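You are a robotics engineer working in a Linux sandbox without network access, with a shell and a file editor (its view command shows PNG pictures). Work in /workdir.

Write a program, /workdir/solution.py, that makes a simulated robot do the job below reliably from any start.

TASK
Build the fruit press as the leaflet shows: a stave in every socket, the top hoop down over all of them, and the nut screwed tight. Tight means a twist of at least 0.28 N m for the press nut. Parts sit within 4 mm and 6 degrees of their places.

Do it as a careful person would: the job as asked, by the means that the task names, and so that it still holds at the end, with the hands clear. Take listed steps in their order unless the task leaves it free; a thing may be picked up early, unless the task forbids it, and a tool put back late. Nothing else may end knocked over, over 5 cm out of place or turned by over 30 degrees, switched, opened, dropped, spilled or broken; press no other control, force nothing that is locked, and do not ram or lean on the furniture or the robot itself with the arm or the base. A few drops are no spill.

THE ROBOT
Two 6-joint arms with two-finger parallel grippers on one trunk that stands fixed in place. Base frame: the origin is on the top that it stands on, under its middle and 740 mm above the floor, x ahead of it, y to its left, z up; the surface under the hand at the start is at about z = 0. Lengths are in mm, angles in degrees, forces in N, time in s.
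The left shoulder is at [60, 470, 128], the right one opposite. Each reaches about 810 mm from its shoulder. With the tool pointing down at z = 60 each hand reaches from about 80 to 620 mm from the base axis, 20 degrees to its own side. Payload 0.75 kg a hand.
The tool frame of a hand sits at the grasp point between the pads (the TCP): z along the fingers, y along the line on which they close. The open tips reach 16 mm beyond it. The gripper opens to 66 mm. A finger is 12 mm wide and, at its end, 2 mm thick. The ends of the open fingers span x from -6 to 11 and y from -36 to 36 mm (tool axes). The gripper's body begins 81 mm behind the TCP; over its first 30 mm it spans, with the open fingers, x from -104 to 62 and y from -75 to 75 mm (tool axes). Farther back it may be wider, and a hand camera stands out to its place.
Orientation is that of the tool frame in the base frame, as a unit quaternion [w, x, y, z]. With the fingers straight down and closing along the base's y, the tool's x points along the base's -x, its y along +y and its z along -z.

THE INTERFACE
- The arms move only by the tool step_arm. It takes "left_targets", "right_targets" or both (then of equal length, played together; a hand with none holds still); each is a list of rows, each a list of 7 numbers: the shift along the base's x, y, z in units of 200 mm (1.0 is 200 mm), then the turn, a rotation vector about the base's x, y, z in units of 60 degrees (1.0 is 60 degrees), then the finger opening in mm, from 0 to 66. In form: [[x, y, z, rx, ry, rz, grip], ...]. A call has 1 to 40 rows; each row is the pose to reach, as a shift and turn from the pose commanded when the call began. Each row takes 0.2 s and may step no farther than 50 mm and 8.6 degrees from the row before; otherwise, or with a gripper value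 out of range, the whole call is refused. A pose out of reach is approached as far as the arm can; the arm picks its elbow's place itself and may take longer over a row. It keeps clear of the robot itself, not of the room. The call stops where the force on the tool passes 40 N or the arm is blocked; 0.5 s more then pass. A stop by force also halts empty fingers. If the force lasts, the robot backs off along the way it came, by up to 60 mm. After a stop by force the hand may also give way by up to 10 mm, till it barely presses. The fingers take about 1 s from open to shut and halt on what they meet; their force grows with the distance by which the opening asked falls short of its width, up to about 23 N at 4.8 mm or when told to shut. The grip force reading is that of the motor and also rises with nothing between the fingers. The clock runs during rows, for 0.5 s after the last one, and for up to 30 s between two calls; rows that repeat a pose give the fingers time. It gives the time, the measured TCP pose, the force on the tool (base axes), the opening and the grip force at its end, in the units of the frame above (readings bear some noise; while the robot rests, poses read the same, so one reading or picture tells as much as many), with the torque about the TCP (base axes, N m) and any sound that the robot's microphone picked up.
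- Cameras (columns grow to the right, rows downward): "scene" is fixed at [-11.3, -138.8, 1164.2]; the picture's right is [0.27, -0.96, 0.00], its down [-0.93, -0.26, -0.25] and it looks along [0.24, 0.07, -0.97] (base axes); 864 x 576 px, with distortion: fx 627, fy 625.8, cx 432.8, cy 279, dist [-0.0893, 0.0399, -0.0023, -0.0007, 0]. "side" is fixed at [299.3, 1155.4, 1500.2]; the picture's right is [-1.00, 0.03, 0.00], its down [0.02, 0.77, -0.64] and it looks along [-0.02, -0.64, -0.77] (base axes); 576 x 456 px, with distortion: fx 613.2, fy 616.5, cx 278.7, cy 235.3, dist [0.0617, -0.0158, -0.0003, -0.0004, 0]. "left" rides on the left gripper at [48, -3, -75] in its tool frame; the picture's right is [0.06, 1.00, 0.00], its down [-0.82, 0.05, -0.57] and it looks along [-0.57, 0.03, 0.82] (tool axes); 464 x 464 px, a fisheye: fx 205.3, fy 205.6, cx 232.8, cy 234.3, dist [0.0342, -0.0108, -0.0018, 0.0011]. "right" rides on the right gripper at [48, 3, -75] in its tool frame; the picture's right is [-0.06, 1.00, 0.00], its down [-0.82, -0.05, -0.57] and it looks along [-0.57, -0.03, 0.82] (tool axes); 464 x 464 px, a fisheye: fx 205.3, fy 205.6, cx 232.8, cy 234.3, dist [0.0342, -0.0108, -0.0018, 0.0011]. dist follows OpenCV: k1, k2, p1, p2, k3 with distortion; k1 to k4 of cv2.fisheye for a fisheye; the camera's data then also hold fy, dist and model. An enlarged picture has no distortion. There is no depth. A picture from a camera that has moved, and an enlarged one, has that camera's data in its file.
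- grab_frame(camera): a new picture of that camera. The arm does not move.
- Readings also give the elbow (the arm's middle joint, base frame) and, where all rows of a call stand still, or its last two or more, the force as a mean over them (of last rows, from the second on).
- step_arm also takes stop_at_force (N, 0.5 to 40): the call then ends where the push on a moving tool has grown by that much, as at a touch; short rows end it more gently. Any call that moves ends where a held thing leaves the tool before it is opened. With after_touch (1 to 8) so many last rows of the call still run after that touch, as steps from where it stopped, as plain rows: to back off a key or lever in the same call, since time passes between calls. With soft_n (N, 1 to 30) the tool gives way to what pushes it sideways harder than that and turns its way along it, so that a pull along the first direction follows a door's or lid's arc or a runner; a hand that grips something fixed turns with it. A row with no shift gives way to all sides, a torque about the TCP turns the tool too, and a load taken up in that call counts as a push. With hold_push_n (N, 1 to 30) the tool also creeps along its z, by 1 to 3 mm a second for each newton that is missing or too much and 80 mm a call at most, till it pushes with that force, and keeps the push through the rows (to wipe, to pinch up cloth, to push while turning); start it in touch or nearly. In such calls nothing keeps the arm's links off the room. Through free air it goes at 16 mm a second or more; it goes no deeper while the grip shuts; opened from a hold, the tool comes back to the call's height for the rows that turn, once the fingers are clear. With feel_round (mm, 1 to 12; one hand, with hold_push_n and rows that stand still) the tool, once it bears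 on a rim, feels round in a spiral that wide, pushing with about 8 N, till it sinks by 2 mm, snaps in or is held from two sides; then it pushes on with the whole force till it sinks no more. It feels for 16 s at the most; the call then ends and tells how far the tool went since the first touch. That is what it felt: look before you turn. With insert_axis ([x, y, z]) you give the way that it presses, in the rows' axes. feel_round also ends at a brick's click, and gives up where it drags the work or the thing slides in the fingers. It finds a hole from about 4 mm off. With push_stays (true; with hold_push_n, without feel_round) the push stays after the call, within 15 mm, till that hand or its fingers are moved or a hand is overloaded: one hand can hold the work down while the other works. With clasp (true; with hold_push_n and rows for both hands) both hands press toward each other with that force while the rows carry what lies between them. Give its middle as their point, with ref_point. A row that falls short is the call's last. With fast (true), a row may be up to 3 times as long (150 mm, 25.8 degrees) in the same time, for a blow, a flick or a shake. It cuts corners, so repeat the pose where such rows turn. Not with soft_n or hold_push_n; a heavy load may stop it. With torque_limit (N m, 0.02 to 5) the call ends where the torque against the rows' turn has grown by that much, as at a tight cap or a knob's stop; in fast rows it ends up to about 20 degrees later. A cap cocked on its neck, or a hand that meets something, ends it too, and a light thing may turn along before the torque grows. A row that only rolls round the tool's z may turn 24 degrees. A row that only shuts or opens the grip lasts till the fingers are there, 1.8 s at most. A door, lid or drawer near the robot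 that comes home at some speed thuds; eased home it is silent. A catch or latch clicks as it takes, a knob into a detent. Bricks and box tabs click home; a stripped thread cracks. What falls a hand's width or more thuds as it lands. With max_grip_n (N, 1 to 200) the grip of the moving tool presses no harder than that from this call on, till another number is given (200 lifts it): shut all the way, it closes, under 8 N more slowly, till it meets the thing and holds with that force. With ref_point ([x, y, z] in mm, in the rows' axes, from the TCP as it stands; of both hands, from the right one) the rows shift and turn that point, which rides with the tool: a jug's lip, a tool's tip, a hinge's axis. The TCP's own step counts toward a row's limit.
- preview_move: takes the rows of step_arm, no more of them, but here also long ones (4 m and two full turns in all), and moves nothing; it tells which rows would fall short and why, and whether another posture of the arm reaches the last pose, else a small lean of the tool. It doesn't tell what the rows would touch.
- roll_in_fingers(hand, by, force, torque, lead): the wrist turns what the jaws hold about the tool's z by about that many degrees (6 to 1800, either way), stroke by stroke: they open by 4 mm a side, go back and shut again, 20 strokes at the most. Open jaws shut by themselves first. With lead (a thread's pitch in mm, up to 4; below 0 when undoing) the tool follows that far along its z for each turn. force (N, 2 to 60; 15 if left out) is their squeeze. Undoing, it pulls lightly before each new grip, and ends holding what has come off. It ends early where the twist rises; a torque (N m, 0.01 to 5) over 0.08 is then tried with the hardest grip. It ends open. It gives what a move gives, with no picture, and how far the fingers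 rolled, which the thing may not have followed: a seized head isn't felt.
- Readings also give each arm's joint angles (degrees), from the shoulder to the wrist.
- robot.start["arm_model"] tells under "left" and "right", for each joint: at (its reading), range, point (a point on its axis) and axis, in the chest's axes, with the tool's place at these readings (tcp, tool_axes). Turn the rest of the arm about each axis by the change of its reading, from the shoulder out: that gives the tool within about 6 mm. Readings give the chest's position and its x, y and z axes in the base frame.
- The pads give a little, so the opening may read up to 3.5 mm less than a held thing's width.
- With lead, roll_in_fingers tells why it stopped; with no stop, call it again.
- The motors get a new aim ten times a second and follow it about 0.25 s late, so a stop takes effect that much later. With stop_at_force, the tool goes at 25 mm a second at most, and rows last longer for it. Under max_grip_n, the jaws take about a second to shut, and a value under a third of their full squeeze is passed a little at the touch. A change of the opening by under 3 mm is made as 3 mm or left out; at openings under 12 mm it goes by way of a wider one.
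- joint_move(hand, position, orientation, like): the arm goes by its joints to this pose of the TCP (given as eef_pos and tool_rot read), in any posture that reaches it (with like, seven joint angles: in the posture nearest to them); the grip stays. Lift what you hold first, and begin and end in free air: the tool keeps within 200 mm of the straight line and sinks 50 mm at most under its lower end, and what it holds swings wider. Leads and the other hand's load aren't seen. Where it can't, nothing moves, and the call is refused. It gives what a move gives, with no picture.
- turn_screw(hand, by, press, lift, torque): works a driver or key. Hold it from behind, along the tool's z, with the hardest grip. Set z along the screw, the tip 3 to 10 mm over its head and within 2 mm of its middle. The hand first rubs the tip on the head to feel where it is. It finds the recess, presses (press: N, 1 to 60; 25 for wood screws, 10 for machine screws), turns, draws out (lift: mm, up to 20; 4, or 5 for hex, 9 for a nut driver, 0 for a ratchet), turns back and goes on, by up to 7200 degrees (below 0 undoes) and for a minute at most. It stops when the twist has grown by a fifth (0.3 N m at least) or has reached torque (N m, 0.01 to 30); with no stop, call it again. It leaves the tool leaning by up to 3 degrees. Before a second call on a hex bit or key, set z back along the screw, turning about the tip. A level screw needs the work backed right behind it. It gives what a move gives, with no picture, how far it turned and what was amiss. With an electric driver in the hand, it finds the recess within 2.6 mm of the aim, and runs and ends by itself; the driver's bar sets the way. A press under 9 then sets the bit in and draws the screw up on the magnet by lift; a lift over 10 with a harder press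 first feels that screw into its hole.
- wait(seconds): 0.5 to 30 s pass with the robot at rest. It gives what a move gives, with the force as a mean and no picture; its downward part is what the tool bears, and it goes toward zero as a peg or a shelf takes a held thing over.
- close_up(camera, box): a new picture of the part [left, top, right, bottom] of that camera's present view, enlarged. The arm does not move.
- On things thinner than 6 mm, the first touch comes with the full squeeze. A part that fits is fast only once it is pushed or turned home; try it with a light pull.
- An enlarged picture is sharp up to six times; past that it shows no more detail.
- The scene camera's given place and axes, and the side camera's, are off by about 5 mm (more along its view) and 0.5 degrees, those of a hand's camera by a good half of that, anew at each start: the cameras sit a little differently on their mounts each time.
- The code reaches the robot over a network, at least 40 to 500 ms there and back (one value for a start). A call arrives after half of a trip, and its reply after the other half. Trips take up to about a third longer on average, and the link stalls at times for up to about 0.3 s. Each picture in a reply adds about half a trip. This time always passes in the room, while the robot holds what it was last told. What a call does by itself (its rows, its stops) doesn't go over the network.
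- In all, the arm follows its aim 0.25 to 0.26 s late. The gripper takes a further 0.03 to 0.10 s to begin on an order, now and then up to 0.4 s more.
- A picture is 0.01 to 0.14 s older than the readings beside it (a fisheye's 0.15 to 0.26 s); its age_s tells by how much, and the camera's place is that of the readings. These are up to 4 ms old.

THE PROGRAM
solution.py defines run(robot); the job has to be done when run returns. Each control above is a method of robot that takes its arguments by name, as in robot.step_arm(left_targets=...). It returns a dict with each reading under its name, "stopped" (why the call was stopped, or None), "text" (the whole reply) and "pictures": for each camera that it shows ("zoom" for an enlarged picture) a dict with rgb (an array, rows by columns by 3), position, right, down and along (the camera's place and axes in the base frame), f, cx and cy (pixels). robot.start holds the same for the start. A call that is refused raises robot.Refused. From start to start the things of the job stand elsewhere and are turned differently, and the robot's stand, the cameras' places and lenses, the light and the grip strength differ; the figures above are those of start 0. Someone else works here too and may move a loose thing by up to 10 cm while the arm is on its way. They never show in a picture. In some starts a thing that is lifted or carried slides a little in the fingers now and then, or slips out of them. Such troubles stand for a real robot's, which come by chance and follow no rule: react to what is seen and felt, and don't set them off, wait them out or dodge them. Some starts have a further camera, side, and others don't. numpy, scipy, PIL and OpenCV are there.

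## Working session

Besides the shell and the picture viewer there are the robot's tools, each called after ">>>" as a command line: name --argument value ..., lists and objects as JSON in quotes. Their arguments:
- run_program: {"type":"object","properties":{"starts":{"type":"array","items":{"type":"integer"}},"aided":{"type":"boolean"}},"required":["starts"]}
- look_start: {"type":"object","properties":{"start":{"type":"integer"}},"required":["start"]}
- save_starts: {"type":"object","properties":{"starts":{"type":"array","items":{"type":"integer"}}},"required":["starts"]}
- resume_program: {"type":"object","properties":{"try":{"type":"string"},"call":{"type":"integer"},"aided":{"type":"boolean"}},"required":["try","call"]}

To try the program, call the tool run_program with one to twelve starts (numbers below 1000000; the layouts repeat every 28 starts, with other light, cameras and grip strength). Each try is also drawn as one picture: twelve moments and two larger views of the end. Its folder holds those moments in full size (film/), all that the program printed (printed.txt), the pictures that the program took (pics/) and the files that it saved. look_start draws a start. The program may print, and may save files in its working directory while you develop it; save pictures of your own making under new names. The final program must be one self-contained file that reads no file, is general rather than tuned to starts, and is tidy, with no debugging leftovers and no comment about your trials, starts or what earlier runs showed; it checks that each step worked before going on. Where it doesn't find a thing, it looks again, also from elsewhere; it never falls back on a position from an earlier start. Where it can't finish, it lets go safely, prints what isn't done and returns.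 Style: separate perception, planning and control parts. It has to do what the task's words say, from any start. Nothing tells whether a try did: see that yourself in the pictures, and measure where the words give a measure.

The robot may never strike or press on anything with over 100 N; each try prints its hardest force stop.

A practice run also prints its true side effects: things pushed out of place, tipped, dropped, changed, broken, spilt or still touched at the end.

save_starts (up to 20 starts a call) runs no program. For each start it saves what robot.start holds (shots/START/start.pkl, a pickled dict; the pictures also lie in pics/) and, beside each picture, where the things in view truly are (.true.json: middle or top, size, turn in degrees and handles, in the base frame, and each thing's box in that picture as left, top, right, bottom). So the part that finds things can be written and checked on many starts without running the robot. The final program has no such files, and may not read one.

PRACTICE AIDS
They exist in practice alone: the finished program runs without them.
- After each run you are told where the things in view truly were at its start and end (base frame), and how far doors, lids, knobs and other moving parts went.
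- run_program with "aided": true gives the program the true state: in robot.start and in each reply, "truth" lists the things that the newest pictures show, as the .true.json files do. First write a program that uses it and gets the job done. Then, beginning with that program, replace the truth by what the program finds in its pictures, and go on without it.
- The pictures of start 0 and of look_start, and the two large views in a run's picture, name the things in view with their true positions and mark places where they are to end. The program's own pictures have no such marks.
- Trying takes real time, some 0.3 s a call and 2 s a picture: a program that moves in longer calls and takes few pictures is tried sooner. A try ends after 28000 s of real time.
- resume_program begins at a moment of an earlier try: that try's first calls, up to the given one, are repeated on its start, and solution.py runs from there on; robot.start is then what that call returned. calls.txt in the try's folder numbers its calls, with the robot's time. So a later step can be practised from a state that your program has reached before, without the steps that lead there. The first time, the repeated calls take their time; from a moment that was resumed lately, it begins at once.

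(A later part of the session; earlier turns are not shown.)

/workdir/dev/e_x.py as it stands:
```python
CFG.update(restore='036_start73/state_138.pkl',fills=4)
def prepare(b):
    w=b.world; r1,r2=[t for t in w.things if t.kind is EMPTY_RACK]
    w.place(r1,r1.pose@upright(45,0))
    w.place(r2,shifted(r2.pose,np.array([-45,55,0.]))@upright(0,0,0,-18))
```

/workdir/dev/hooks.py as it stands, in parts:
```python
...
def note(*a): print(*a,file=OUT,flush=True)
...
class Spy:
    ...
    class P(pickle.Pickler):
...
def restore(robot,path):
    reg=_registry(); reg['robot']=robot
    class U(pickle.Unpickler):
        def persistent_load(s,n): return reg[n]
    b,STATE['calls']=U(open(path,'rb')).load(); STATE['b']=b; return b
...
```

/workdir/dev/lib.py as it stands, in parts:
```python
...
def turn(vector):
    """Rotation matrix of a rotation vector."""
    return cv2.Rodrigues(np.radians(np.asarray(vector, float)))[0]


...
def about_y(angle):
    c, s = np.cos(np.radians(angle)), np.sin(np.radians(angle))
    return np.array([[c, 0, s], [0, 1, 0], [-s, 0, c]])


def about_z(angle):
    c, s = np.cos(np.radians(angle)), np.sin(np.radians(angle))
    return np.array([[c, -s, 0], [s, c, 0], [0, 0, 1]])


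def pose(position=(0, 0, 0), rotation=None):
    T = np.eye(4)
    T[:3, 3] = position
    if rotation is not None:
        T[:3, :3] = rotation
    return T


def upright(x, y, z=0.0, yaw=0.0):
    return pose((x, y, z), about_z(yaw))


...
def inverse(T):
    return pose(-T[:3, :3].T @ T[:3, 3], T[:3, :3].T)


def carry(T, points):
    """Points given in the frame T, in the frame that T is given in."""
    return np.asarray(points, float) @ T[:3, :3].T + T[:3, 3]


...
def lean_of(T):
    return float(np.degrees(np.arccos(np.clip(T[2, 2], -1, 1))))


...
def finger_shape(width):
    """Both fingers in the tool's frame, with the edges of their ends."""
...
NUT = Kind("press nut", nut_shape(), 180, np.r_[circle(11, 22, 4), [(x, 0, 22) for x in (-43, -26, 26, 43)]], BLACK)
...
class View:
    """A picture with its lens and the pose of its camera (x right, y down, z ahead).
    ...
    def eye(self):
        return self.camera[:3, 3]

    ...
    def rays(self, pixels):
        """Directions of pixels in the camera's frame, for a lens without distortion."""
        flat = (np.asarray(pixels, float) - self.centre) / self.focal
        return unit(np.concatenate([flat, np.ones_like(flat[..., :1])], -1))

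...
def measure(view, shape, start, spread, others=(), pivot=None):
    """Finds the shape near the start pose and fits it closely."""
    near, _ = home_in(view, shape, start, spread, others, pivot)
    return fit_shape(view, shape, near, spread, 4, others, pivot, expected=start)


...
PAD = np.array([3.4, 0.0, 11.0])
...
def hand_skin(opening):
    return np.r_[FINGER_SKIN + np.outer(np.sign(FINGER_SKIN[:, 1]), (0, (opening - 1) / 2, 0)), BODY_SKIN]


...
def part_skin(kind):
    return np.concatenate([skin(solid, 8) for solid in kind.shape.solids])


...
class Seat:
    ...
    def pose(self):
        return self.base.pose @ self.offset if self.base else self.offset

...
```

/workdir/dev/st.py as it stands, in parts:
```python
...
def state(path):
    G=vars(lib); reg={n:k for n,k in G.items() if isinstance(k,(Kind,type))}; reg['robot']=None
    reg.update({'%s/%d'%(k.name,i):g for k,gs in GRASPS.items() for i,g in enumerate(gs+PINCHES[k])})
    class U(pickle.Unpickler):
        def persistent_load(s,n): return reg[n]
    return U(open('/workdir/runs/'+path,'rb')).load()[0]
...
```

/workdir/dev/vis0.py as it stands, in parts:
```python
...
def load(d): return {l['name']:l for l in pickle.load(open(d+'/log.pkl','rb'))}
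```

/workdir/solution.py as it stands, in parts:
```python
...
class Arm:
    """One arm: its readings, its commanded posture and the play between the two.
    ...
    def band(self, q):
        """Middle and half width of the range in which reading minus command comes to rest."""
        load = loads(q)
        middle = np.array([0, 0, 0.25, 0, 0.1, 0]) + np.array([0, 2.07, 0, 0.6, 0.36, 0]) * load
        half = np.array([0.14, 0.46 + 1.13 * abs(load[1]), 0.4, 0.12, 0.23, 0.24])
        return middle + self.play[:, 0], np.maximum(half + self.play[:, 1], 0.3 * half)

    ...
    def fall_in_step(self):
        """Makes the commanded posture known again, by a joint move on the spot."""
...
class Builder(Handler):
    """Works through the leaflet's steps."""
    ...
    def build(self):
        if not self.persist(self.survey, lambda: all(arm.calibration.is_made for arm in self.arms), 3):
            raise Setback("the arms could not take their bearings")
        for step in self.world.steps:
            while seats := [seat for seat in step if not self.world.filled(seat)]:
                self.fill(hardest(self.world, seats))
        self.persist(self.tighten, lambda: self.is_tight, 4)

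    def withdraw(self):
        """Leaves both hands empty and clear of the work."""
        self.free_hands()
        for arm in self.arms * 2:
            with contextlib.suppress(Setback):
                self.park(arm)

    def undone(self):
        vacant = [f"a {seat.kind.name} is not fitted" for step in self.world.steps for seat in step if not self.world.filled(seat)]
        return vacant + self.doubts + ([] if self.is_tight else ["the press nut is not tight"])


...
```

```bash
cd /workdir; sed -n 352,483p solution.py; sed -n 620,662p solution.py; sed -n 865,870p solution.py; cat dev/st.py; cat dev/go.sh; cat dev/build.py
```

```text
def rack_shape(filled):
    shape = Shape().hull(box((-111.8, 111.8), (-23.3, 23.3), (0, RACK_TOP)), 4)
    for x in RACK_SLOTS:
        if x in filled:
            shape.hull(stave_solid(x, RACK_FLOOR), 4)
        else:
            rim = np.array([(x - 6, -15.2), (x + 6, -15.2), (x + 6, 15.2), (x - 6, 15.2)])
            for a, b in zip(rim, np.roll(rim, 1, 0)):
                shape.line((*a, RACK_TOP), (*b, RACK_TOP))
    return shape


def nut_shape():
    shape = Shape().tube(6.45, 16, 0, 22, 1.5)
    for side in (-1, 1):
        x = 43.0 * side
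        shape.solids += [Hull([(a * side, *p[:2] + (0, 16)) for a in (15, 38) for p in circle(4.7, 0)]),
                         Hull(np.r_[circle(5, 8, x=x), circle(8.5, 13, x=x), circle(8.5, 19, x=x), circle(5, 24, x=x)])]
        shape.barrel(4.8, (17 * side, 0, 16), (34 * side, 0, 16))
        shape.ring(8.5, 13, 2, x=x).ring(8.5, 19, 2, x=x).ring(5, 24, 2, x=x)
    return shape


def leaflet_shape():
    corners = [(0, -210, 0), (0, 210, 0), (140, 210, 262), (140, -210, 262)]
    shape = Shape(Hull(corners + [(188, -210, 0), (188, 210, 0)]))
    for a, b in zip(corners, corners[1:] + corners[:1]):
        shape.line(a, b, 10)
    return shape


def foot_plates(shoulders):
    """The rims of the plates on which the arms stand, without their rear sides."""
    shape, rim = Shape(), circle(110.4, 4.5, 8) @ about_z(-157.5).T
    for shoulder in shoulders:
        for a, b in itertools.pairwise(rim + shoulder * (1, 1, 0)):
            shape.line(a, b, 6)
    return shape


def finger_shape(width):
    """Both fingers in the tool's frame, with the edges of their ends."""
    shape = Shape()
    for side in (-1, 1):
        def at(x, out, z):
            return x, side * (width / 2 + out), z

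        levels = ((16, -1.6, 8.5, 0, 1.7), (-36, -20, 22, 4, 25.5), (-52, -27, 31, 7, 29), (-76, -19, 25, 7, 29))
        shape.solids.append(Hull([at(x, out, z) for z, *xs, inner, outer in levels for x in xs for out in (inner, outer)]))
        shape.line(at(-1.6, 0, 16), at(8.5, 0, 16), 0.5)
        shape.line(at(-1.6, 0, 16), at(-15.3, 3.9, -24), 1.5).line(at(8.5, 1.7, 16), at(16.8, 19.4, -24), 1.5)
    return shape


class Kind:
    """A kind of thing: its shape, the turn after which it looks the same (0 if round) and its colour.

    The colour is given as ranges of warmth, greenness and lightness against the
    table's, and shows at the face points.  It may stand at any yaw unless a range is given.
    Its rests are the ways in which it can lie on the table, the handiest first.
    """

    def __init__(self, name, shape, period, faces, colour, reversible=False, rests=(np.eye(3),), yaws=None):
        self.name, self.shape, self.period, self.colour, self.rests = name, shape, period, colour, rests
        self.faces = np.asarray(faces, float)
        self.flips = [np.eye(4), pose(2 * shape.bounds[0], about_y(180))][:1 + reversible]
        self.yaws = yaws or (0, period or 1)

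    def alike(self, T):
        """The poses in which it takes the same room as at T."""
        return [U @ flip for U in turned(T, self.period) for flip in self.flips]

    def middle(self, T):
        return carry(T, self.shape.bounds[0])

    def righted(self, T):
        """The same pose with a reversible thing's z pointing up rather than down."""
        return max((T @ flip for flip in self.flips), key=lambda U: U[2, 2])

    def spread(self, T, lean, yaw, side, height):
        """How far off a pose may be; the yaw of a round thing that lies level is left alone."""
        return lean, lean, yaw if self.period or abs(T[2, 2]) < 0.99 else 0.01, side, side, height


RED = (0.9, 2.0), (-0.75, -0.25), (-2.0, -0.3)
OAK = (0.6, 1.1), (0.0, 0.13), (-0.8, 0.2)
WALNUT = (0.5, 1.05), (-0.14, 0.0), (-1.6, -0.45)
BLACK = (-0.15, 0.35), (-0.08, 0.08), (-3.0, -0.55)
STEEL = (0.12, 0.45), (-0.08, 0.08), (-1.2, 0.4)
BRASS = (0.4, 1.8), (0.12, 0.45), (-1.1, 0.4)
PAPER = (0.15, 0.5), (-0.08, 0.08), (-0.45, 0.6)


@functools.cache
def rack_with(filled):
    """A rack with staves in these of its slots.  It shows by the colour of their tops, or else by its own."""
    tops = [(x, y, RACK_FLOOR + STAVE_LENGTH) for x in filled for y in (-6, 6)], OAK
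    board = [(x, y, RACK_TOP) for x in (-70, 25, 70) for y in (-19, 19)], WALNUT
    period = 180 if set(filled) == {-x for x in filled} else 360
    return Kind("rack", rack_shape(filled), period, *(tops if len(filled) > 1 else board))


UPSIDE_DOWN, ON_ITS_SIDES = about_y(180), (about_y(90), about_y(90) @ about_z(90))

RIMS = press_rims()
PRESS = Kind("press", press_shape(), 36, np.r_[circle(87, FLOOR), circle(68, SOCKET_TOP)], RED)
FEET = Kind("press", PRESS.shape, 90, np.r_[circle(119, 4, 4), circle(106, 4, 4)] @ about_z(45).T, RED)
RACK, EMPTY_RACK = rack_with(RACK_SLOTS), rack_with(())
STRAINER = Kind("strainer disc", Shape().tube(6.75, 46, 0, 3, 2).tube(6.75, 14, 3, 15, 1.5), 0, circle(35, 3), STEEL)
LOWER_HOOP = Kind("lower hoop", Shape().tube(65.35, 68.5, 0, 20), 0, circle(67, 20, 24), BLACK, True)
STAVE = Kind("stave", stave_shape(), 180, [(0, y, STAVE_LENGTH) for y in (-8, 0, 8)], OAK, True, ON_ITS_SIDES)
TOP_HOOP = Kind("top hoop", Shape(Tube(48.5, 68.3, 0, 19), Tube(46.8, 70, 0, 2)).ring(48.7, 19).ring(68.1, 19).ring(70, 0),
                0, circle(58, 19), RED)
PLATE = Kind("press plate", Shape().tube(7.1, 45, 0, 12, 2).tube(7.1, 21, 12, 25, 1.5), 0, circle(35, 12), OAK)
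BLOCK = Kind("press block", Shape().hull(box((-34, 34), (-20, 20), (0, 39)), 2).ring(7.1, 39, 1.5), 180,
             [(x, y, 39) for x in (-27, -15, 15, 27) for y in (-13, 13)], WALNUT, True, (np.eye(3), *ON_ITS_SIDES))
WASHER = Kind("washer", Shape().tube(6.75, 19, 0, 9, 1.5), 0, circle(13, 9), BRASS, True)
NUT = Kind("press nut", nut_shape(), 180, np.r_[circle(11, 22, 4), [(x, 0, 22) for x in (-43, -26, 26, 43)]], BLACK)
LEAFLET = Kind("leaflet", leaflet_shape(), 360,
               [(0.47 * a, y, 0.88 * a) for a in (8, 80, 150, 220, 289) for y in (-202, -100, 0, 100, 202)], PAPER, yaws=(-45, 45))
STOCK = (PRESS, RACK, RACK, LEAFLET, TOP_HOOP, LOWER_HOOP, PLATE, STRAINER, BLOCK, BLOCK, NUT, WASHER)


# =============================================================================
# Kinematics
# =============================================================================

UPPER_ARM = np.array([60.0, 0.0, 300.0])
FOREARM = 300.0
WRIST_TO_TCP = 199.7
JOINT_LOW = np.array([-175.0, -104.0, 2.0, -175.0, -105.0, -175.0])
JOINT_HIGH = np.array([175.0, 70.0, 178.0, 175.0, 126.0, 175.0])
                lambda box: robot.close_up(camera=camera, box=box)["pictures"]["zoom"])


class View:
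    """A picture with its lens and the pose of its camera (x right, y down, z ahead).

    zoom, if given, takes a box of the picture and gives an enlarged picture of it.
    """

    def __init__(self, picture, zoom=None):
        u, _, vt = np.linalg.svd(np.stack([picture["right"], picture["down"], picture["along"]], 1))
        self.camera = self.given = pose(picture["position"], u @ vt)
        self.image = np.asarray(picture["rgb"], np.float32)
        self.size = np.array(self.image.shape[1::-1])
        self.focal = np.array([picture["f"], picture.get("fy", picture["f"])])
        self.centre = np.array([picture["cx"], picture["cy"]])
        self.lens, self.distortion = picture.get("model"), picture.get("dist")
        self.zoom, self.screens, self.fields = zoom, [], {}

    @property
    def eye(self):
        return self.camera[:3, 3]

    def table(self):
        return table_colour(self)

    def pixels(self, points):
        local = (np.asarray(points, float) - self.eye) @ self.camera[:3, :3]
        if self.lens == "fisheye":
            off = norm(local[..., :2]) + 1e-9
            angle = np.arctan2(off, local[..., 2]).clip(0, 1.7)
            bent = angle * np.polyval(np.r_[self.distortion[::-1], 1.0], angle ** 2)
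            flat = local[..., :2] * (bent / off)[..., None]
        else:
            flat = local[..., :2] / np.maximum(local[..., 2:], 1e-3)
            if self.lens == "radial":
                k1, k2, p1, p2, k3 = self.distortion
                x, y = flat[..., 0], flat[..., 1]
                r2 = np.minimum(x * x + y * y, 2.0)
                gain = 1 + r2 * (k1 + r2 * (k2 + r2 * k3))
                flat = np.stack([x * gain + 2 * p1 * x * y + p2 * (r2 + 2 * x * x),
                                 y * gain + 2 * p2 * x * y + p1 * (r2 + 2 * y * y)], -1)
def measure(view, shape, start, spread, others=(), pivot=None):
    """Finds the shape near the start pose and fits it closely."""
    near, _ = home_in(view, shape, start, spread, others, pivot)
    return fit_shape(view, shape, near, spread, 4, others, pivot, expected=start)


import sys,os,pickle,time; sys.path.insert(0,'/workdir/dev')
import lib; from lib import *
np.set_printoptions(precision=1,suppress=True,linewidth=200)
Arm.keep_outs=keep_outs(np.array([60,470,128.])); Thing.misses=0
def state(path):
    G=vars(lib); reg={n:k for n,k in G.items() if isinstance(k,(Kind,type))}; reg['robot']=None
    reg.update({'%s/%d'%(k.name,i):g for k,gs in GRASPS.items() for i,g in enumerate(gs+PINCHES[k])})
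    class U(pickle.Unpickler):
        def persistent_load(s,n): return reg[n]
    return U(open('/workdir/runs/'+path,'rb')).load()[0]
def gname(k,g): return (GRASPS[k]+[None]*(100-len(GRASPS[k]))+PINCHES[k]).index(g)
#!/bin/bash
echo "CFG.update($1)" > /workdir/dev/e_x.py; [ -n "$2" ] && echo -e "$2" >> /workdir/dev/e_x.py
cd /workdir && python3 dev/build.py dev/hooks.py dev/e_x.py && echo built
import glob,sys
files=sorted(glob.glob('/workdir/src/*.py'))
txt='\n\n'.join(open(f).read() for f in files)
open('/workdir/dev/lib.py','w').write(txt)
for f in sys.argv[1:]: txt+='\n\n'+open(f).read()
open('/workdir/solution.py','w').write(txt)
compile(txt,'solution.py','exec')
```

View /workdir/runs/039_start858195/pics/608_zoom.png

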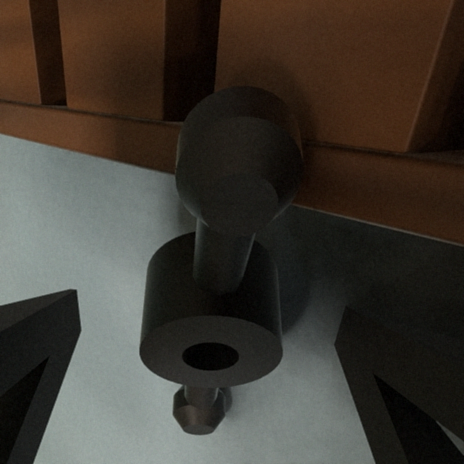

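```bash
cd /workdir/dev; export OMP_NUM_THREADS=1 PYTHONPATH=/workdir/dev:$PYTHONPATH; cat > /tmp/t.py <<'E'
from st import *
import json,cv2
b=state('036_start73/state_138.pkl'); arm=b.arms[0]
d='/workdir/runs/039_start858195/pics/'
def view(n):
    j=json.load(open(d+n+'.json')); j['rgb']=cv2.imread(d+n+'.png')[:,:,::-1]; return View(j)
def best(v,shape,starts,spread):
    return max((measure(v,shape,s,spread) for s in starts),key=lambda f:f.support)
v=view('601_zoom')
ray=v.rays(np.array([[260.,275.]]))[0]; print(v.eye,ray)
c=v.eye+ray*(16-v.eye[2])/ray[2]; print('nut about',c)
starts=[pose(c,about_z(y)@turn((r,0,0))@about_y(p))@upright(0,0,-16) for y in range(0,180,15) for r in (-45,-20,0,20,45) for p in (-12,12)]
f=best(v,NUT.shape,starts,(6,6,6,6,6,6)); print('nut',f.support,f.pose, 'low',carry(f.pose,part_skin(NUT))[:,2].min())
N=f.pose
for n in '605_zoom 608_zoom 627_zoom 630_zoom 647_zoom 651_zoom'.split():
    v=view(n); T=v.camera@inverse(arm.given_mount)
    g=best(v,finger_shape(56),[T],(0.4,0.4,0.4,3,3,3))
    v.screens=[(finger_shape(56),g.pose)]
    f=best(v,NUT.shape,[N],(5,5,5,8,8,8)); f=best(v,NUT.shape,[f.pose],(2,2,2,2,2,2))
    print(n,'fingers %.2f'%g.support,'nut %.2f'%f.support,'lean %.0f'%lean_of(f.pose),'nut low %.1f'%carry(f.pose,part_skin(NUT))[:,2].min(),'finger low %.1f'%carry(g.pose,hand_skin(56))[:,2].min(),'pad in nut',carry(inverse(f.pose)@g.pose,PAD))
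E
python3 /tmp/t.py
```

```text
[185.  356.9 270.2] [ 0.  -0.5  0.9]
nut about [179.  485.9  16. ]
nut 0.0 [[  1.    0.   -0.2 182.3]
 [  0.1   0.7   0.7 474.8]
 [  0.1  -0.7   0.7   4.9]
 [  0.    0.    0.    1. ]] low -6.616768987763731
605_zoom fingers 0.97 nut 0.00 lean 46 nut low -6.6 finger low 36.0 pad in nut [  66.2 -201.9 -139.7]
608_zoom fingers 0.97 nut 0.00 lean 46 nut low -6.6 finger low 6.9 pad in nut [  94.3 -182.4 -167.6]
627_zoom fingers 0.96 nut 0.00 lean 46 nut low -6.6 finger low 37.9 pad in nut [  69.6 -200.4 -136.1]
630_zoom fingers 0.67 nut 0.00 lean 46 nut low -6.6 finger low 0.5 pad in nut [ 106.3 -172.2 -168.9]
647_zoom fingers 0.97 nut 0.00 lean 46 nut low -6.6 finger low 35.3 pad in nut [  62.2 -201.4 -139.3]
651_zoom fingers 0.78 nut 0.00 lean 46 nut low -6.6 finger low -0.8 pad in nut [ 106.8 -171.1 -169.8]
```

```bash
cd /workdir/dev; export OMP_NUM_THREADS=1 PYTHONPATH=/workdir/dev:$PYTHONPATH; sed -i 's/ray=v.rays(np.array(\[\[260.,275.\]\]))\[0\]/ray=v.camera[:3,:3]@v.rays(np.array([[258.,275.]]))[0]/' /tmp/t.py; python3 /tmp/t.py
```

```text
[185.  356.9 270.2] [ 0.4 -0.3 -0.9]
nut about [304.1 257.1  16. ]
nut 0.9219858156028369 [[  0.3  -0.7  -0.6 314.1]
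 [  0.9  -0.    0.5 249.5]
 [ -0.3  -0.7   0.6   9.1]
 [  0.    0.    0.    1. ]] low -4.454089342533493
605_zoom fingers 0.97 nut 0.95 lean 52 nut low 0.9 finger low 36.0 pad in nut [-30.    0.5  59.8]
608_zoom fingers 0.97 nut 0.95 lean 53 nut low 1.5 finger low 6.9 pad in nut [-10.2  -0.6  21. ]
627_zoom fingers 0.96 nut 0.95 lean 52 nut low 0.4 finger low 37.9 pad in nut [-26.8  -2.7  61.7]
630_zoom fingers 0.67 nut 0.95 lean 53 nut low 1.5 finger low 0.5 pad in nut [ 2.9 -4.9 12.7]
647_zoom fingers 0.97 nut 0.94 lean 52 nut low 0.5 finger low 35.3 pad in nut [-31.3   3.6  62.2]
651_zoom fingers 0.78 nut 0.93 lean 53 nut low 1.5 finger low -0.8 pad in nut [ 3.9 -4.4 11.6]
```

```bash
cd /workdir; cat dev/hooks.py; cat dev/ed.py; ls shots | tr '\n' ' '; ls runs/*start51* runs/*start79* runs/*start23* 2>/dev/null | head -60; sed -n 2251,2350p solution.py
```

```text
import pickle, time, traceback, copy, io
np.set_printoptions(precision=1,suppress=True,linewidth=200)
LOG=[]; OUT=open('log.txt','w'); STATE=dict(calls=0,clock=0,b=None,quiet=0); MOVES=[]
def note(*a): print(*a,file=OUT,flush=True)
_G=globals()
_NAMES={id(k.shape):n for n,k in list(_G.items()) if isinstance(k,Kind) and n!='FEET'}; _NAMES[id(RIMS)]='RIMS'
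def keep(name,view,**k):
    if not hasattr(view,'raw'): view.raw=cv2.imencode('.png',view.image.astype(np.uint8),[cv2.IMWRITE_PNG_COMPRESSION,1])[1]
    LOG.append(dict(name=name,png=view.raw,camera=view.camera.copy(),focal=view.focal,centre=view.centre,lens=view.lens,distortion=view.distortion,call=STATE['calls'],**k))
_measure=measure
def measure(view,shape,start,spread,others=(),pivot=None,**k):
    f=_measure(view,shape,start,spread,others,pivot,**k)
    if not STATE['quiet']:
        n=_NAMES.get(id(shape),'other'); px=visible_edges(view,shape,f.pose,others)[1]
        keep(n,view,pose=f.pose,start=start,spread=spread,px=px,support=f.support,pivot=pivot,others=[(_NAMES[id(s)],T) for s,T in others if id(s) in _NAMES],screens=[T for s,T in view.screens],width=STATE.get('width'))
        note('    #%d %s %.2f n%d'%(len(LOG)-1,n,f.support,f.count),step_between(start,f.pose,start[:3,3] if pivot is None else pivot))
    return f
_candidates=candidates
def candidates(view,kind,*a,**k):
    STATE['quiet']+=1; t=time.process_time()
    try: r=_candidates(view,kind,*a,**k)
    finally: STATE['quiet']-=1
    keep('search '+kind.name,view); note('   #%d candidates %s'%(len(LOG)-1,kind.name),[tuple(np.r_[T[:2,3],yaw_of(T)].round().astype(int).tolist()) for T in r],'%.1fs'%(time.process_time()-t)); return r
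_suspects=suspects
def _kn(known): return [(_NAMES[id(s)],T) for s,T in known if id(s) in _NAMES]
_scored=scored
def scored(view,kind,poses,depth,known):
    STATE['quiet']+=1
    try: r=_scored(view,kind,poses,depth,known)
    finally: STATE['quiet']-=1
    keep('scored '+kind.name,view,pose=r[0][1],support=r[0][0],px=visible_edges(view,kind.shape,r[0][1],known)[1],poses=poses,known=_kn(known),table=view.table)
    note('    #%d scored'%(len(LOG)-1),[(round(s,2),kind.middle(T).round().astype(int).tolist(),round(lean_of(T))) for s,T in r[:3]]); return r
_rummage=rummage
def rummage(view,kind,centre,known):
    r=_rummage(view,kind,centre,known); keep('rummage '+kind.name,view,px=visible_edges(view,kind.shape,r[0])[1],centre_=centre,known=_kn(known),table=view.table); return r
def suspects(view,kind,centre,known,starts=()):
    t=time.process_time(); n=len(LOG); r=_suspects(view,kind,centre,known,starts)
    note('   #%d suspects %s at %s'%(n,kind.name,centre),[(round(float(p[0][0]),2),kind.middle(p[0][1]).round().astype(int).tolist(),round(lean_of(p[0][1]))) for p in r],'%.1fs'%(time.process_time()-t)); return r
_second=Finder.second_look
def second_look(self,kind,pairs,eye):
    s,T=_second(self,kind,pairs,eye); note('   #%d SECOND %s %.2f'%(len(LOG)-1,kind.name,s),'' if T is None else 'at %s lean %.0f'%(kind.middle(T),lean_of(T))); return s,T
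Finder.second_look=second_look
class Spy:
    def __init__(s,r): s.r=r; s.start=r.start; s.Refused=r.Refused
    def __getattr__(s,n):
        def f(**k):
            STATE['calls']+=1; r=getattr(s.r,n)(**k); STATE['clock']=r.get('clock') or STATE['clock']
            if r.get('stopped') or 'sound' in r.get('text','') or 'out of reach' in r.get('text',''): note('    !',n,r.get('stopped'),'|',' '.join(l for l in r['text'].split('\n') if not l.startswith(('left_','right_','chest','clock')))[:300],r.get('sound'))
            return r
        return f
def where(arm):
    w=STATE['b'].world; T=arm.load_pose if arm.load else arm.tool; P=np.eye(4) if w.press.pose is None else w.press.pose
    return '%s %s lean %.1f w%.1f c%d t%.0f'%(arm.hand[0],carry(inverse(P),T[:3,3]),lean_of(T if arm.load else T@pose((0,0,0),FINGERS_DOWN)),arm.width,STATE['calls'],STATE['clock'])
def spy(cls,name):
    g=getattr(cls,name); static=isinstance(cls.__dict__[name],staticmethod)
    def f(*a,**k):
        c=STATE['calls']; arm=next(x for x in a if isinstance(x,Arm))
        if name=='look': STATE['width']=arm.width; return g(*a,**k)
        r=g(*a,**k); extra=''
        if name in('trim','slide'): extra=step_between(arm.tool,a[1],carry(arm.tool,a[2] if name=='trim' else PAD))
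        if name=='stroke': extra='twist %.2f'%STATE.pop('twist',0)
        if name=='see_load': extra=step_between(arm.grasp.tool,inverse(arm.in_hand),carry(arm.grasp.tool,PAD))
        if name=='see_nut': extra=np.r_[a[2].pose[:3,3],yaw_of(a[2].pose)]
        note('  %s%s %s +%d'%(name,'' if r is None else '=%s'%r,where(arm),STATE['calls']-c),extra); return r
    setattr(cls,name,staticmethod(f) if static else f)
for _n in('trim','slide','grip','look'): spy(Arm,_n)
spy(Rig,'go'); spy(Rig,'see_load'); spy(Handler,'peck'); spy(Builder,'stroke'); spy(Builder,'see_nut')
_roll=Arm.roll
def roll(self,*a,**k):
    r=_roll(self,*a,**k); STATE['twist']=max(STATE.get('twist',0),self.twist); return r
Arm.roll=roll
_follow=Arm.follow
def follow(self,path,*a,**k):
    q,u=self.q.copy(),self.command.copy(); r=_follow(self,path,*a,**k); MOVES.append((self.hand,len(path),k.get('free',True),q,u,path[-1],self.q.copy(),self.command.copy(),self.play.copy(),STATE['clock'])); return r
Arm.follow=follow
_next=next_move
def next_move(world,seat):
    t=time.process_time(); m=_next(world,seat)
    if isinstance(m,Shove): note('SHOVE %s %s gape %.1f from %s by %s (%.1fs)'%(seat.kind.name,m.arm.hand,m.gape,m.thing.pose[:3,3],m.shift,time.process_time()-t)); return m
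    if isinstance(m,Swap): note('SWAP %s %s pinch %d cost %.1f (%.1fs)'%(seat.kind.name,m.arm.hand,PINCHES[seat.kind].index(m.grasp),m.cost,time.process_time()-t)); return m
    note('MOVE %s %s grasp %d cost %.1f drop %g %s from %s to %s (%.1fs)'%(seat.kind.name,m.arm.hand,(GRASPS[seat.kind]+[None]*(100-len(GRASPS[seat.kind]))+PINCHES[seat.kind]).index(m.grasp),m.cost,m.leave.drop,'' if m.seat is seat else 'RELAY',m.thing.pose[:3,3],carry(inverse(world.press.pose),m.seat.pose[:3,3]),time.process_time()-t)); return m
_misfit=Seat.misfit
def misfit(self,T):
    r=_misfit(self,T); note('  MISFIT %s %.2f'%(self.kind.name,r),step_between(np.eye(4),inverse(self.pose)@T,np.zeros(3))); return r
Seat.misfit=misfit
_place=World.place
def place(self,thing,T):
    if thing.pose is None: note('  FOUND %s %s yaw %.0f lean %.0f'%(thing.kind.name,T[:3,3],yaw_of(T),lean_of(T)))
    return _place(self,thing,T)
World.place=place
def _setback(self,*a):
    Exception.__init__(self,*a); st=[f.name for f in traceback.extract_stack()[:-1] if f.name not in('f','<lambda>')]
    if 'column' not in st and not ('best_overlook' in st and 'leaning' in st): note('SETBACK',*a,'c%d'%STATE['calls'],'/'.join(st[-5:]))
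Setback.__init__=_setback
def _registry():
    r={n:k for n,k in _G.items() if isinstance(k,(Kind,type)) and getattr(k,'__module__',None)==Kind.__module__}
    r.update({'%s/%d'%(k.name,i):g for k,gs in GRASPS.items() for i,g in enumerate(gs+PINCHES[k])}); return r
def dump(obj,path,robot):
    ids={id(v):n for n,v in _registry().items()}; ids[id(robot)]='robot'
    class P(pickle.Pickler):
        def persistent_id(s,o): return ids.get(id(o))
    with open(path,'wb') as f: P(f).dump(obj)
def checkpoint(b):
    note('CHECKPOINT call %d'%STATE['calls']); dump((b,STATE['calls']),'state_%d.pkl'%STATE['calls'],b.robot)
Arm.keep_outs=keep_outs(np.array([60,470,128.])); Thing.misses=0
def restore(robot,path):
    reg=_registry(); reg['robot']=robot
    class U(pickle.Unpickler):
        def persistent_load(s,n): return reg[n]
    b,STATE['calls']=U(open(path,'rb')).load(); STATE['b']=b; return b
def _slim(self):
    d=dict(self.__dict__); d['image']=np.zeros((2,2,3),np.float32); d['fields']={}; d['zoom']=None; d.pop('raw',None); return d
View.__getstate__=_slim
def _slim_arm(self):
    d=dict(self.__dict__); d['reply']={k:v for k,v in d['reply'].items() if k!='pictures'}; return d
Arm.__getstate__=_slim_arm
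def _checked(name):
    g=getattr(Builder,name)
    def f(self,*a):
        try: checkpoint(self)
        except Exception as e: note('no checkpoint',repr(e))
        return g(self,*a)
    setattr(Builder,name,f)
_checked('advance'); _checked('tighten')
_init=Builder.__init__
def init(self,robot): STATE['b']=self; _init(self,robot)
Builder.__init__=init
_run=run
def run(robot):
    robot=Spy(robot)
    try: _G.get('experiment',_run)(robot)
    except Exception: traceback.print_exc(file=OUT); print(traceback.format_exc(limit=-3))
    finally:
        note('END calls %d clock %.0f cpu %.0f'%(STATE['calls'],STATE['clock'],time.process_time())); pickle.dump(LOG,open('log.pkl','wb')); pickle.dump(MOVES,open('moves.pkl','wb'))
class Enough(Exception): pass
CFG=dict(restore=None,fills=99,p=0,seed=0,per=1,kinds=None,share=(0.1,0.95))
_fill=Builder.fill
def fill(self,seat):
    if CFG['fills']<=0: raise Enough()
    _fill(self,seat); CFG['fills']-=1
Builder.fill=fill
_follow2=Arm.follow
def follow(self,path,*a,**k):
    if self.load and len(path)>12 and CFG['p'] and getattr(self.load,'drops',0)<CFG['per'] and (not CFG['kinds'] or self.load.kind.name in CFG['kinds']):
        rng=np.random.default_rng(CFG['seed']*100000+STATE['calls'])
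        if rng.random()<CFG['p']:
            n=max(2,int(len(path)*rng.uniform(*CFG['share']))); self.load.drops=getattr(self.load,'drops',0)+1
            _follow2(self,path[:n],free=False,rest=0); self.opening=min(66,self.width+8); note('INJECT drop',self.load.kind.name,where(self),self.load_pose[:3,3])
            _follow2(self,path[n:n+3] or path[-1:],free=False,rest=0); raise Setback('injected drop')
    return _follow2(self,path,*a,**k)
Arm.follow=follow
def resumed(robot):
    b=restore(robot,'/workdir/runs/'+CFG['restore']) if CFG['restore'] else Builder(robot)
    if 'prepare' in _G: prepare(b)
    try: b.build()
    except Setback as s: print('Stopped',s)
    except Enough: pass
    b.withdraw(); print(b.undone())
experiment=resumed
def sub(p,*pairs):
    p='/workdir/'+p; s=open(p).read()
    for a,b in pairs:
        assert s.count(a)==1,(p,a,s.count(a))
        s=s.replace(a,b)
    open(p,'w').write(s)
def cut(p,a,b,new):
    p='/workdir/'+p; s=open(p).read(); i=s.index(a); j=s.index(b,i) if b else len(s); open(p,'w').write(s[:i]+new+s[j:])
0 1 10 11 12 13 14 15 16 17 18 19 2 20 21 22 23 24 25 26 27 3 4 5 6 7 8 9 runs/029_start51:
calls.txt
film
film.png
log.pkl
log.txt
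moves.pkl
pics
printed.txt
solution.py
state_113.pkl
state_144.pkl
state_171.pkl
state_196.pkl
state_225.pkl
state_251.pkl
state_274.pkl
state_296.pkl
state_321.pkl
state_344.pkl
state_365.pkl
state_376.pkl
state_40.pkl
state_400.pkl
state_404.pkl
state_428.pkl
state_449.pkl
state_475.pkl
state_501.pkl
state_65.pkl
state_88.pkl

runs/039_start793270:
calls.txt
film
film.png
pics
printed.txt
solution.py
class Finder(Rig):
    """Keeps track of where the things are."""

    def spot(self, things, view, area):
        """Looks in one view for things that stand on the table.  Gives the (proof, thing, pose) leads that are left in doubt."""
        world, leads = self.world, []
        for thing in [thing for thing in things if thing.pose is None]:
            kind = world.appearance(thing)
            for start in candidates(view, kind, area, functools.partial(world.has_room, kind)):
                proof, T = confirm(view, kind, thing.guises(start), world.standing())
                if proof and world.has_room(kind, flat(T)):
                    if proof > PROVEN or kind in (PRESS, LEAFLET):
                        world.place(thing, flat(T))
                        break
                    leads.append((proof, thing, flat(T)))
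        return leads

    def search(self, things):
        """Looks for things on the table, by the scene camera and then the hands'.  Failing proof, the best lead counts."""
        leads = self.spot(things, self.screened(self.scene()), TABLE)
        hints = [T for _, thing, T in leads if thing.pose is None]
        hints += [thing.last_pose for thing in things if thing.pose is None and thing.last_pose is not None]
        for point in sorted(LOOKOUTS, key=lambda point: min((norm(point - T[:3, 3]) for T in hints), default=0)):
            if any(thing.pose is None for thing in things):
                area = [(max(low, value - 270), min(high, value + 270)) for value, (low, high) in zip(point, TABLE)]
                with contextlib.suppress(Setback):
                    leads += self.spot(things, self.screened(self.glance(point)), area)
        for _, thing, T in sorted(leads, key=lambda lead: -lead[0]):
            if thing.pose is None and self.world.has_room(thing.kind, T):
                self.world.place(thing, T)

    def screened(self, view):
        """The view without the robot and the leaflet, whose outlines and drawings could pass for parts."""
        arms = [arm for arm in self.arms if norm(arm.tool[:3, 3] - view.eye) > 150]
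        view.screens += self.world.fixed + [solid for arm in arms for solid in arm_solids(arm, arm.q, arm.width)]
        view.screens += [(LEAFLET.shape, thing.pose) for thing in self.world.known() if thing.kind is LEAFLET]
        return view

    def haunts(self, thing):
        """Views in which to look for a part that may have fallen, each with a place and some poses that are worth a try."""
        world, kind, place = self.world, thing.kind, thing.kind.middle(thing.last_pose)
        seats = [seat.pose for seat in world.vacant(kind) if norm((seat.pose - thing.last_pose)[:2, 3]) < 30]
        yield self.scene(), place, seats[:2] + [thing.last_pose]
        for T in candidates(self.screened(self.scene()), kind, TABLE, functools.partial(world.has_room, kind))[:2]:
            if norm((T[:3, 3] - place)[:2]) > 0.7 * RUMMAGE_REACH:
                yield self.scene(), T[:3, 3], [T]
        with contextlib.suppress(Setback):
            yield self.glance(place), place, seats[:2]
        for point in sorted(LOOKOUTS, key=lambda point: norm(point - place)):
            yield self.scene(), point, []
            with contextlib.suppress(Setback):
                yield self.glance(point), point, []

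    def second_look(self, kind, pairs, eye):
        """Looks from close by at a part for which a view from the eye gave (score, pose) pairs.  Gives the best such pair."""
        def best(pairs, default=(0, None)):
            return max([default] + [pair for pair in pairs if self.world.could_lie(kind, pair[1])], key=lambda pair: pair[0])

        poses = distinct(kind, [T for score, T in pairs if score > pairs[0][0] - 0.25], 4)
        middle, known = kind.middle(poses[0]), self.world.standing()
        view = self.screened(self.view_from(*best_overlook(self.world, kind, poses[0]), middle))
        starts = [shifted(T, unit(middle - eye) * depth) for T in poses for depth in (0, 14, -14, 28, -28)]
        found = best(scored(view.closer(carry(poses[0], kind.shape.frame(30))), kind, starts, 5, known))
        return found if found[0] > SURE else best(itertools.chain(*suspects(view, kind, middle, known)), found)

    def trace(self, thing):
        """Looks for a part that may lie any way up, first round its last place.  The longer it takes, the less proof is asked."""
        score, T = 0, None
        for count, (view, centre, starts) in enumerate(self.haunts(thing)):
            for pairs in suspects(self.screened(view), thing.kind, centre, self.world.standing(), starts)[:3]:
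                if score <= SURE:
                    with contextlib.suppress(Setback):
                        score, T = max((score, T), self.second_look(thing.kind, pairs, view.eye), key=lambda pair: pair[0])
            if score > max(SEEN, SURE - 0.05 * count):
                return self.world.place_fallen(thing, T)

    def find(self, things):
        """Looks for things whose place is not known.  What has been handled may have fallen."""
        for thing in things:
            if thing.handled:
                self.trace(thing)
        if untouched := [thing for thing in things if not thing.handled]:
            self.search(untouched)
        for thing in untouched:
            if thing.pose is None and thing.last_pose is not None and thing.kind in GRASPS:
                self.trace(thing)

    def review(self):
        """Checks that the loose parts are still where they were, and looks anew for those that aren't or have fallen."""
        world, view = self.world, self.screened(self.scene())
        parts = [thing for thing in world.known() if thing.kind in GRASPS and not thing.seat]
        gone = [part for part in parts if part.is_astray or not confirm(view, part.kind, [part.pose], world.standing(part))[0]]
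        for part in gone:
            world.lose(part)
        self.find(gone)


# =============================================================================
# Control: taking and leaving parts
# =============================================================================
```

```bash
cd /workdir; cp solution.py dev/solution_run039.py; grep -n "CHECKPOINT\|^MOVE" runs/029_start51/log.txt | tail -6; sed -n 552,612p solution.py; cat > dev/e_nut.py <<'E'
def fresh_builder(robot):
    old=restore(robot,'/workdir/runs/029_start51/state_475.pkl')
    start=dict(pickle.load(open('/workdir/shots/23/start.pkl','rb')))
    start.update({k:v for k,v in robot.start.items() if k!='pictures'})
    start['pictures']={h:robot.grab_frame(camera=h)['pictures'][h] for h in ('left','right')}
    robot.start=start
    b=Builder(robot); b.world=old.world; b.world.arms=b.arms; b.world.mishaps.clear()
    for arm in b.arms: arm.command=arm.q-arm.band(arm.q)[0]; arm.opening=arm.width; arm.fall_in_step()
    nut=next(t for t in b.world.things if t.kind is NUT)
    nut.pose=nut.seat=None; nut.handled=True; nut.last_pose=upright(304,257,30)
    for t in b.world.things: note(t.kind.name,None if t.pose is None else t.pose[:3,3],t.fitted)
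    return b
_send=Arm.send
def send(self,commands,**k):
    r=_send(self,commands,**k); P=carry(self.tool,hand_skin(self.width))
    if P[:,2].min()<45: note('      force',np.array(self.reply[self.hand+'_contact_force']),'lowest %.1f'%P[:,2].min(),'q',self.q,'lag',self.q-commands[-1],self.stopped or '')
    return r
Arm.send=send
def experiment(robot):
    b=fresh_builder(robot)
    try: b.build()
    except Setback as s: print('Stopped',s)
    except Enough: pass
    b.withdraw(); print(b.undone())
E
echo "CFG.update(fills=1)" > dev/e_x.py; echo "Builder.tighten=lambda self: (_ for _ in ()).throw(Enough())" >> dev/e_x.py; python3 dev/build.py dev/hooks.py dev/e_nut.py dev/e_x.py; python3 -c "
import pickle; s=pickle.load(open('/workdir/shots/23/start.pkl','rb')); print(list(s))"
```

```text
539:MOVE press block right grasp 4 cost 2.5 drop 0  from [ 101.4 -298.2    0. ] to [  0.   0. 119.] (0.2s)
565:CHECKPOINT call 449
566:MOVE washer right grasp 5 cost 5.2 drop 12  from [397.7 121.    0. ] to [  0.   0. 158.] (1.4s)
591:CHECKPOINT call 475
592:MOVE press nut left grasp 0 cost 8.0 drop 0  from [263.7 296.8   0. ] to [  0.   0. 179.] (0.3s)
618:CHECKPOINT call 501
class Calibration:
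    """Where the tool and its camera truly are for given joint readings.

    The unknowns are the joints' offsets, their sag under the arm's weight, the
    camera's seat on the gripper and the shoulder's place in the room.  They are
    fitted to what the camera has seen of the press.  What is left over at the
    latest sighting is kept as a local correction.
    """

    SPREAD = np.r_[[2.0] * 6, [0.7] * 4, [0.4] * 3, [0.4] * 3, [0.5] * 3, [10.0, 10.0, 3.0]]
    USUAL = np.r_[[0.0] * 6, 0.0, 1.0, 0.0, 0.0, [0.0] * 12]
    SCATTER = np.diag([0.12] * 3 + [0.4] * 3) ** 2

    def __init__(self, linkage, mount):
        self.linkage, self.seat = linkage, mount
        self.values = self.USUAL.copy()
        self.sightings = []
        self.local = np.eye(4)

    @property
    def is_made(self):
        return len(self.sightings) > 3

    def mount(self, values=None):
        values = self.values if values is None else values
        return nudged(self.seat, values[10:16], np.array([0, 0, 16]))

    def stand(self, values):
        return nudged(np.eye(4), values[16:], self.linkage.shoulder)

    @staticmethod
    def bend(q, values):
        return values[:6] + np.r_[0, values[6:10], 0] * loads(q)

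    def modelled(self, q, values):
        return self.stand(values) @ self.linkage.tool(q + self.bend(q, values))

    def tool(self, q):
        return self.local @ self.modelled(q, self.values)

    def joints(self, T):
        """The readings at which the tool is truly at T; None beyond its reach."""
        bent = self.linkage.joints(inverse(self.local @ self.stand(self.values)) @ T)
        return None if bent is None else bent - self.bend(bent - self.bend(bent, self.values), self.values)

    def add_sighting(self, q, camera, information, pivot):
        """The camera's pose was measured, with this information on a step about the pivot."""
        covariance = np.linalg.inv(information + 1e-4 * np.eye(6)) + self.SCATTER
        self.sightings.append((q, camera, np.linalg.cholesky(np.linalg.inv(covariance)).T, pivot))
        self.sightings = self.sightings[:6] + self.sightings[6:][-14:]

        def misfit(values):
            mount = self.mount(values)
            errors = [root @ step_between(seen, self.modelled(q, values) @ mount, pivot)
                      for q, seen, root, pivot in self.sightings]
            return np.concatenate([(values - self.USUAL) / self.SPREAD] + [e / (1 + e @ e / 30) ** 0.25 for e in errors])

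        self.values = least_squares(misfit, self.values, x_scale=self.SPREAD, max_nfev=8).x
        self.local = camera @ inverse(self.modelled(q, self.values) @ self.mount())


['stopped', 'text', 'clock', 'left_eef_pos', 'left_tool_rot', 'left_contact_force', 'left_ft_torque', 'left_grip_width', 'left_grasp_force', 'left_joint angles', 'left_elbow', 'right_eef_pos', 'right_tool_rot', 'right_contact_force', 'right_ft_torque', 'right_grip_width', 'right_grasp_force', 'right_joint angles', 'right_elbow', 'chest position', 'chest axes', 'pictures', 'arm_model']
```

>>> resume_program --try "039_start858195" --call 561

```text
start 858195: the program ran to its end; ended at 1870 s after 223 calls; force stops 3, the hardest at 48 N; side effects: none; picture: runs/040_start858195/film.png
truly, at the start (base frame, mm): strainer disc middle [252.0, -217.0, 8.0], turned 11.0 degrees; lower hoop middle [438.0, 337.0, 10.0], turned 84.0 degrees; top hoop middle [368.0, -394.0, 10.0], turned -155.0 degrees; oak stave middle [120.0, 79.0, 61.0], turned 5.0 degrees; oak stave middle [165.0, 83.0, 61.0], turned 5.0 degrees; oak stave middle [210.0, 87.0, 61.0], turned 5.0 degrees; oak stave middle [255.0, 90.0, 61.0], turned 5.0 degrees; oak stave middle [300.0, 94.0, 61.0], turned 5.0 degrees; oak stave middle [229.0, 186.0, 61.0], turned 1.0 degrees; oak stave middle [274.0, 187.0, 61.0], turned 1.0 degrees; oak stave middle [319.0, 188.0, 61.0], turned 1.0 degrees; oak stave middle [364.0, 189.0, 61.0], turned 1.0 degrees; oak stave middle [409.0, 190.0, 61.0], turned 1.0 degrees; press plate middle [408.0, -220.0, 13.0], turned 93.0 degrees; press block middle [123.0, -140.0, 20.0], turned 70.0 degrees; press block middle [102.0, -298.0, 20.0], turned 38.0 degrees
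truly, at the end (base frame, mm): strainer disc middle [310.0, -70.0, 48.0], turned 10.0 degrees; lower hoop middle [309.0, -69.0, 72.0], turned 97.0 degrees; top hoop middle [310.0, -70.0, 144.0], turned -96.0 degrees; oak stave middle [328.0, -15.0, 95.0], turned -108.0 degrees; oak stave middle [357.0, -35.0, 95.0], turned 36.0 degrees; oak stave middle [328.0, -125.0, 95.0], turned -72.0 degrees; oak stave middle [368.0, -70.0, 95.0], turned 0.0 degrees; oak stave middle [357.0, -103.0, 95.0], turned -36.0 degrees; oak stave middle [293.0, -125.0, 95.0], turned -108.0 degrees; oak stave middle [292.0, -15.0, 95.0], turned 109.0 degrees; oak stave middle [252.0, -70.0, 95.0], turned 0.0 degrees; oak stave middle [263.0, -36.0, 95.0], turned -36.0 degrees; oak stave middle [263.0, -105.0, 95.0], turned 36.0 degrees; press plate middle [310.0, -69.0, 68.0], turned 127.0 degrees; press block middle [311.0, -69.0, 100.0], turned 91.0 degrees; press block middle [311.0, -69.0, 139.0], turned 1.0 degrees
Setback: the press nut has moved
Setback: the left arm was stopped: stopped in row 2 (left hand): the force on the tool passed its limit at 44 N (the readings are from after the stop); the commanded pose is now the measured one
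Setback: the left arm was stopped: stopped in row 2 (left hand): the force on the tool passed its limit at 48 N (the readings are from after the stop); the commanded pose is now the measured one
['the press nut is not tight']
```

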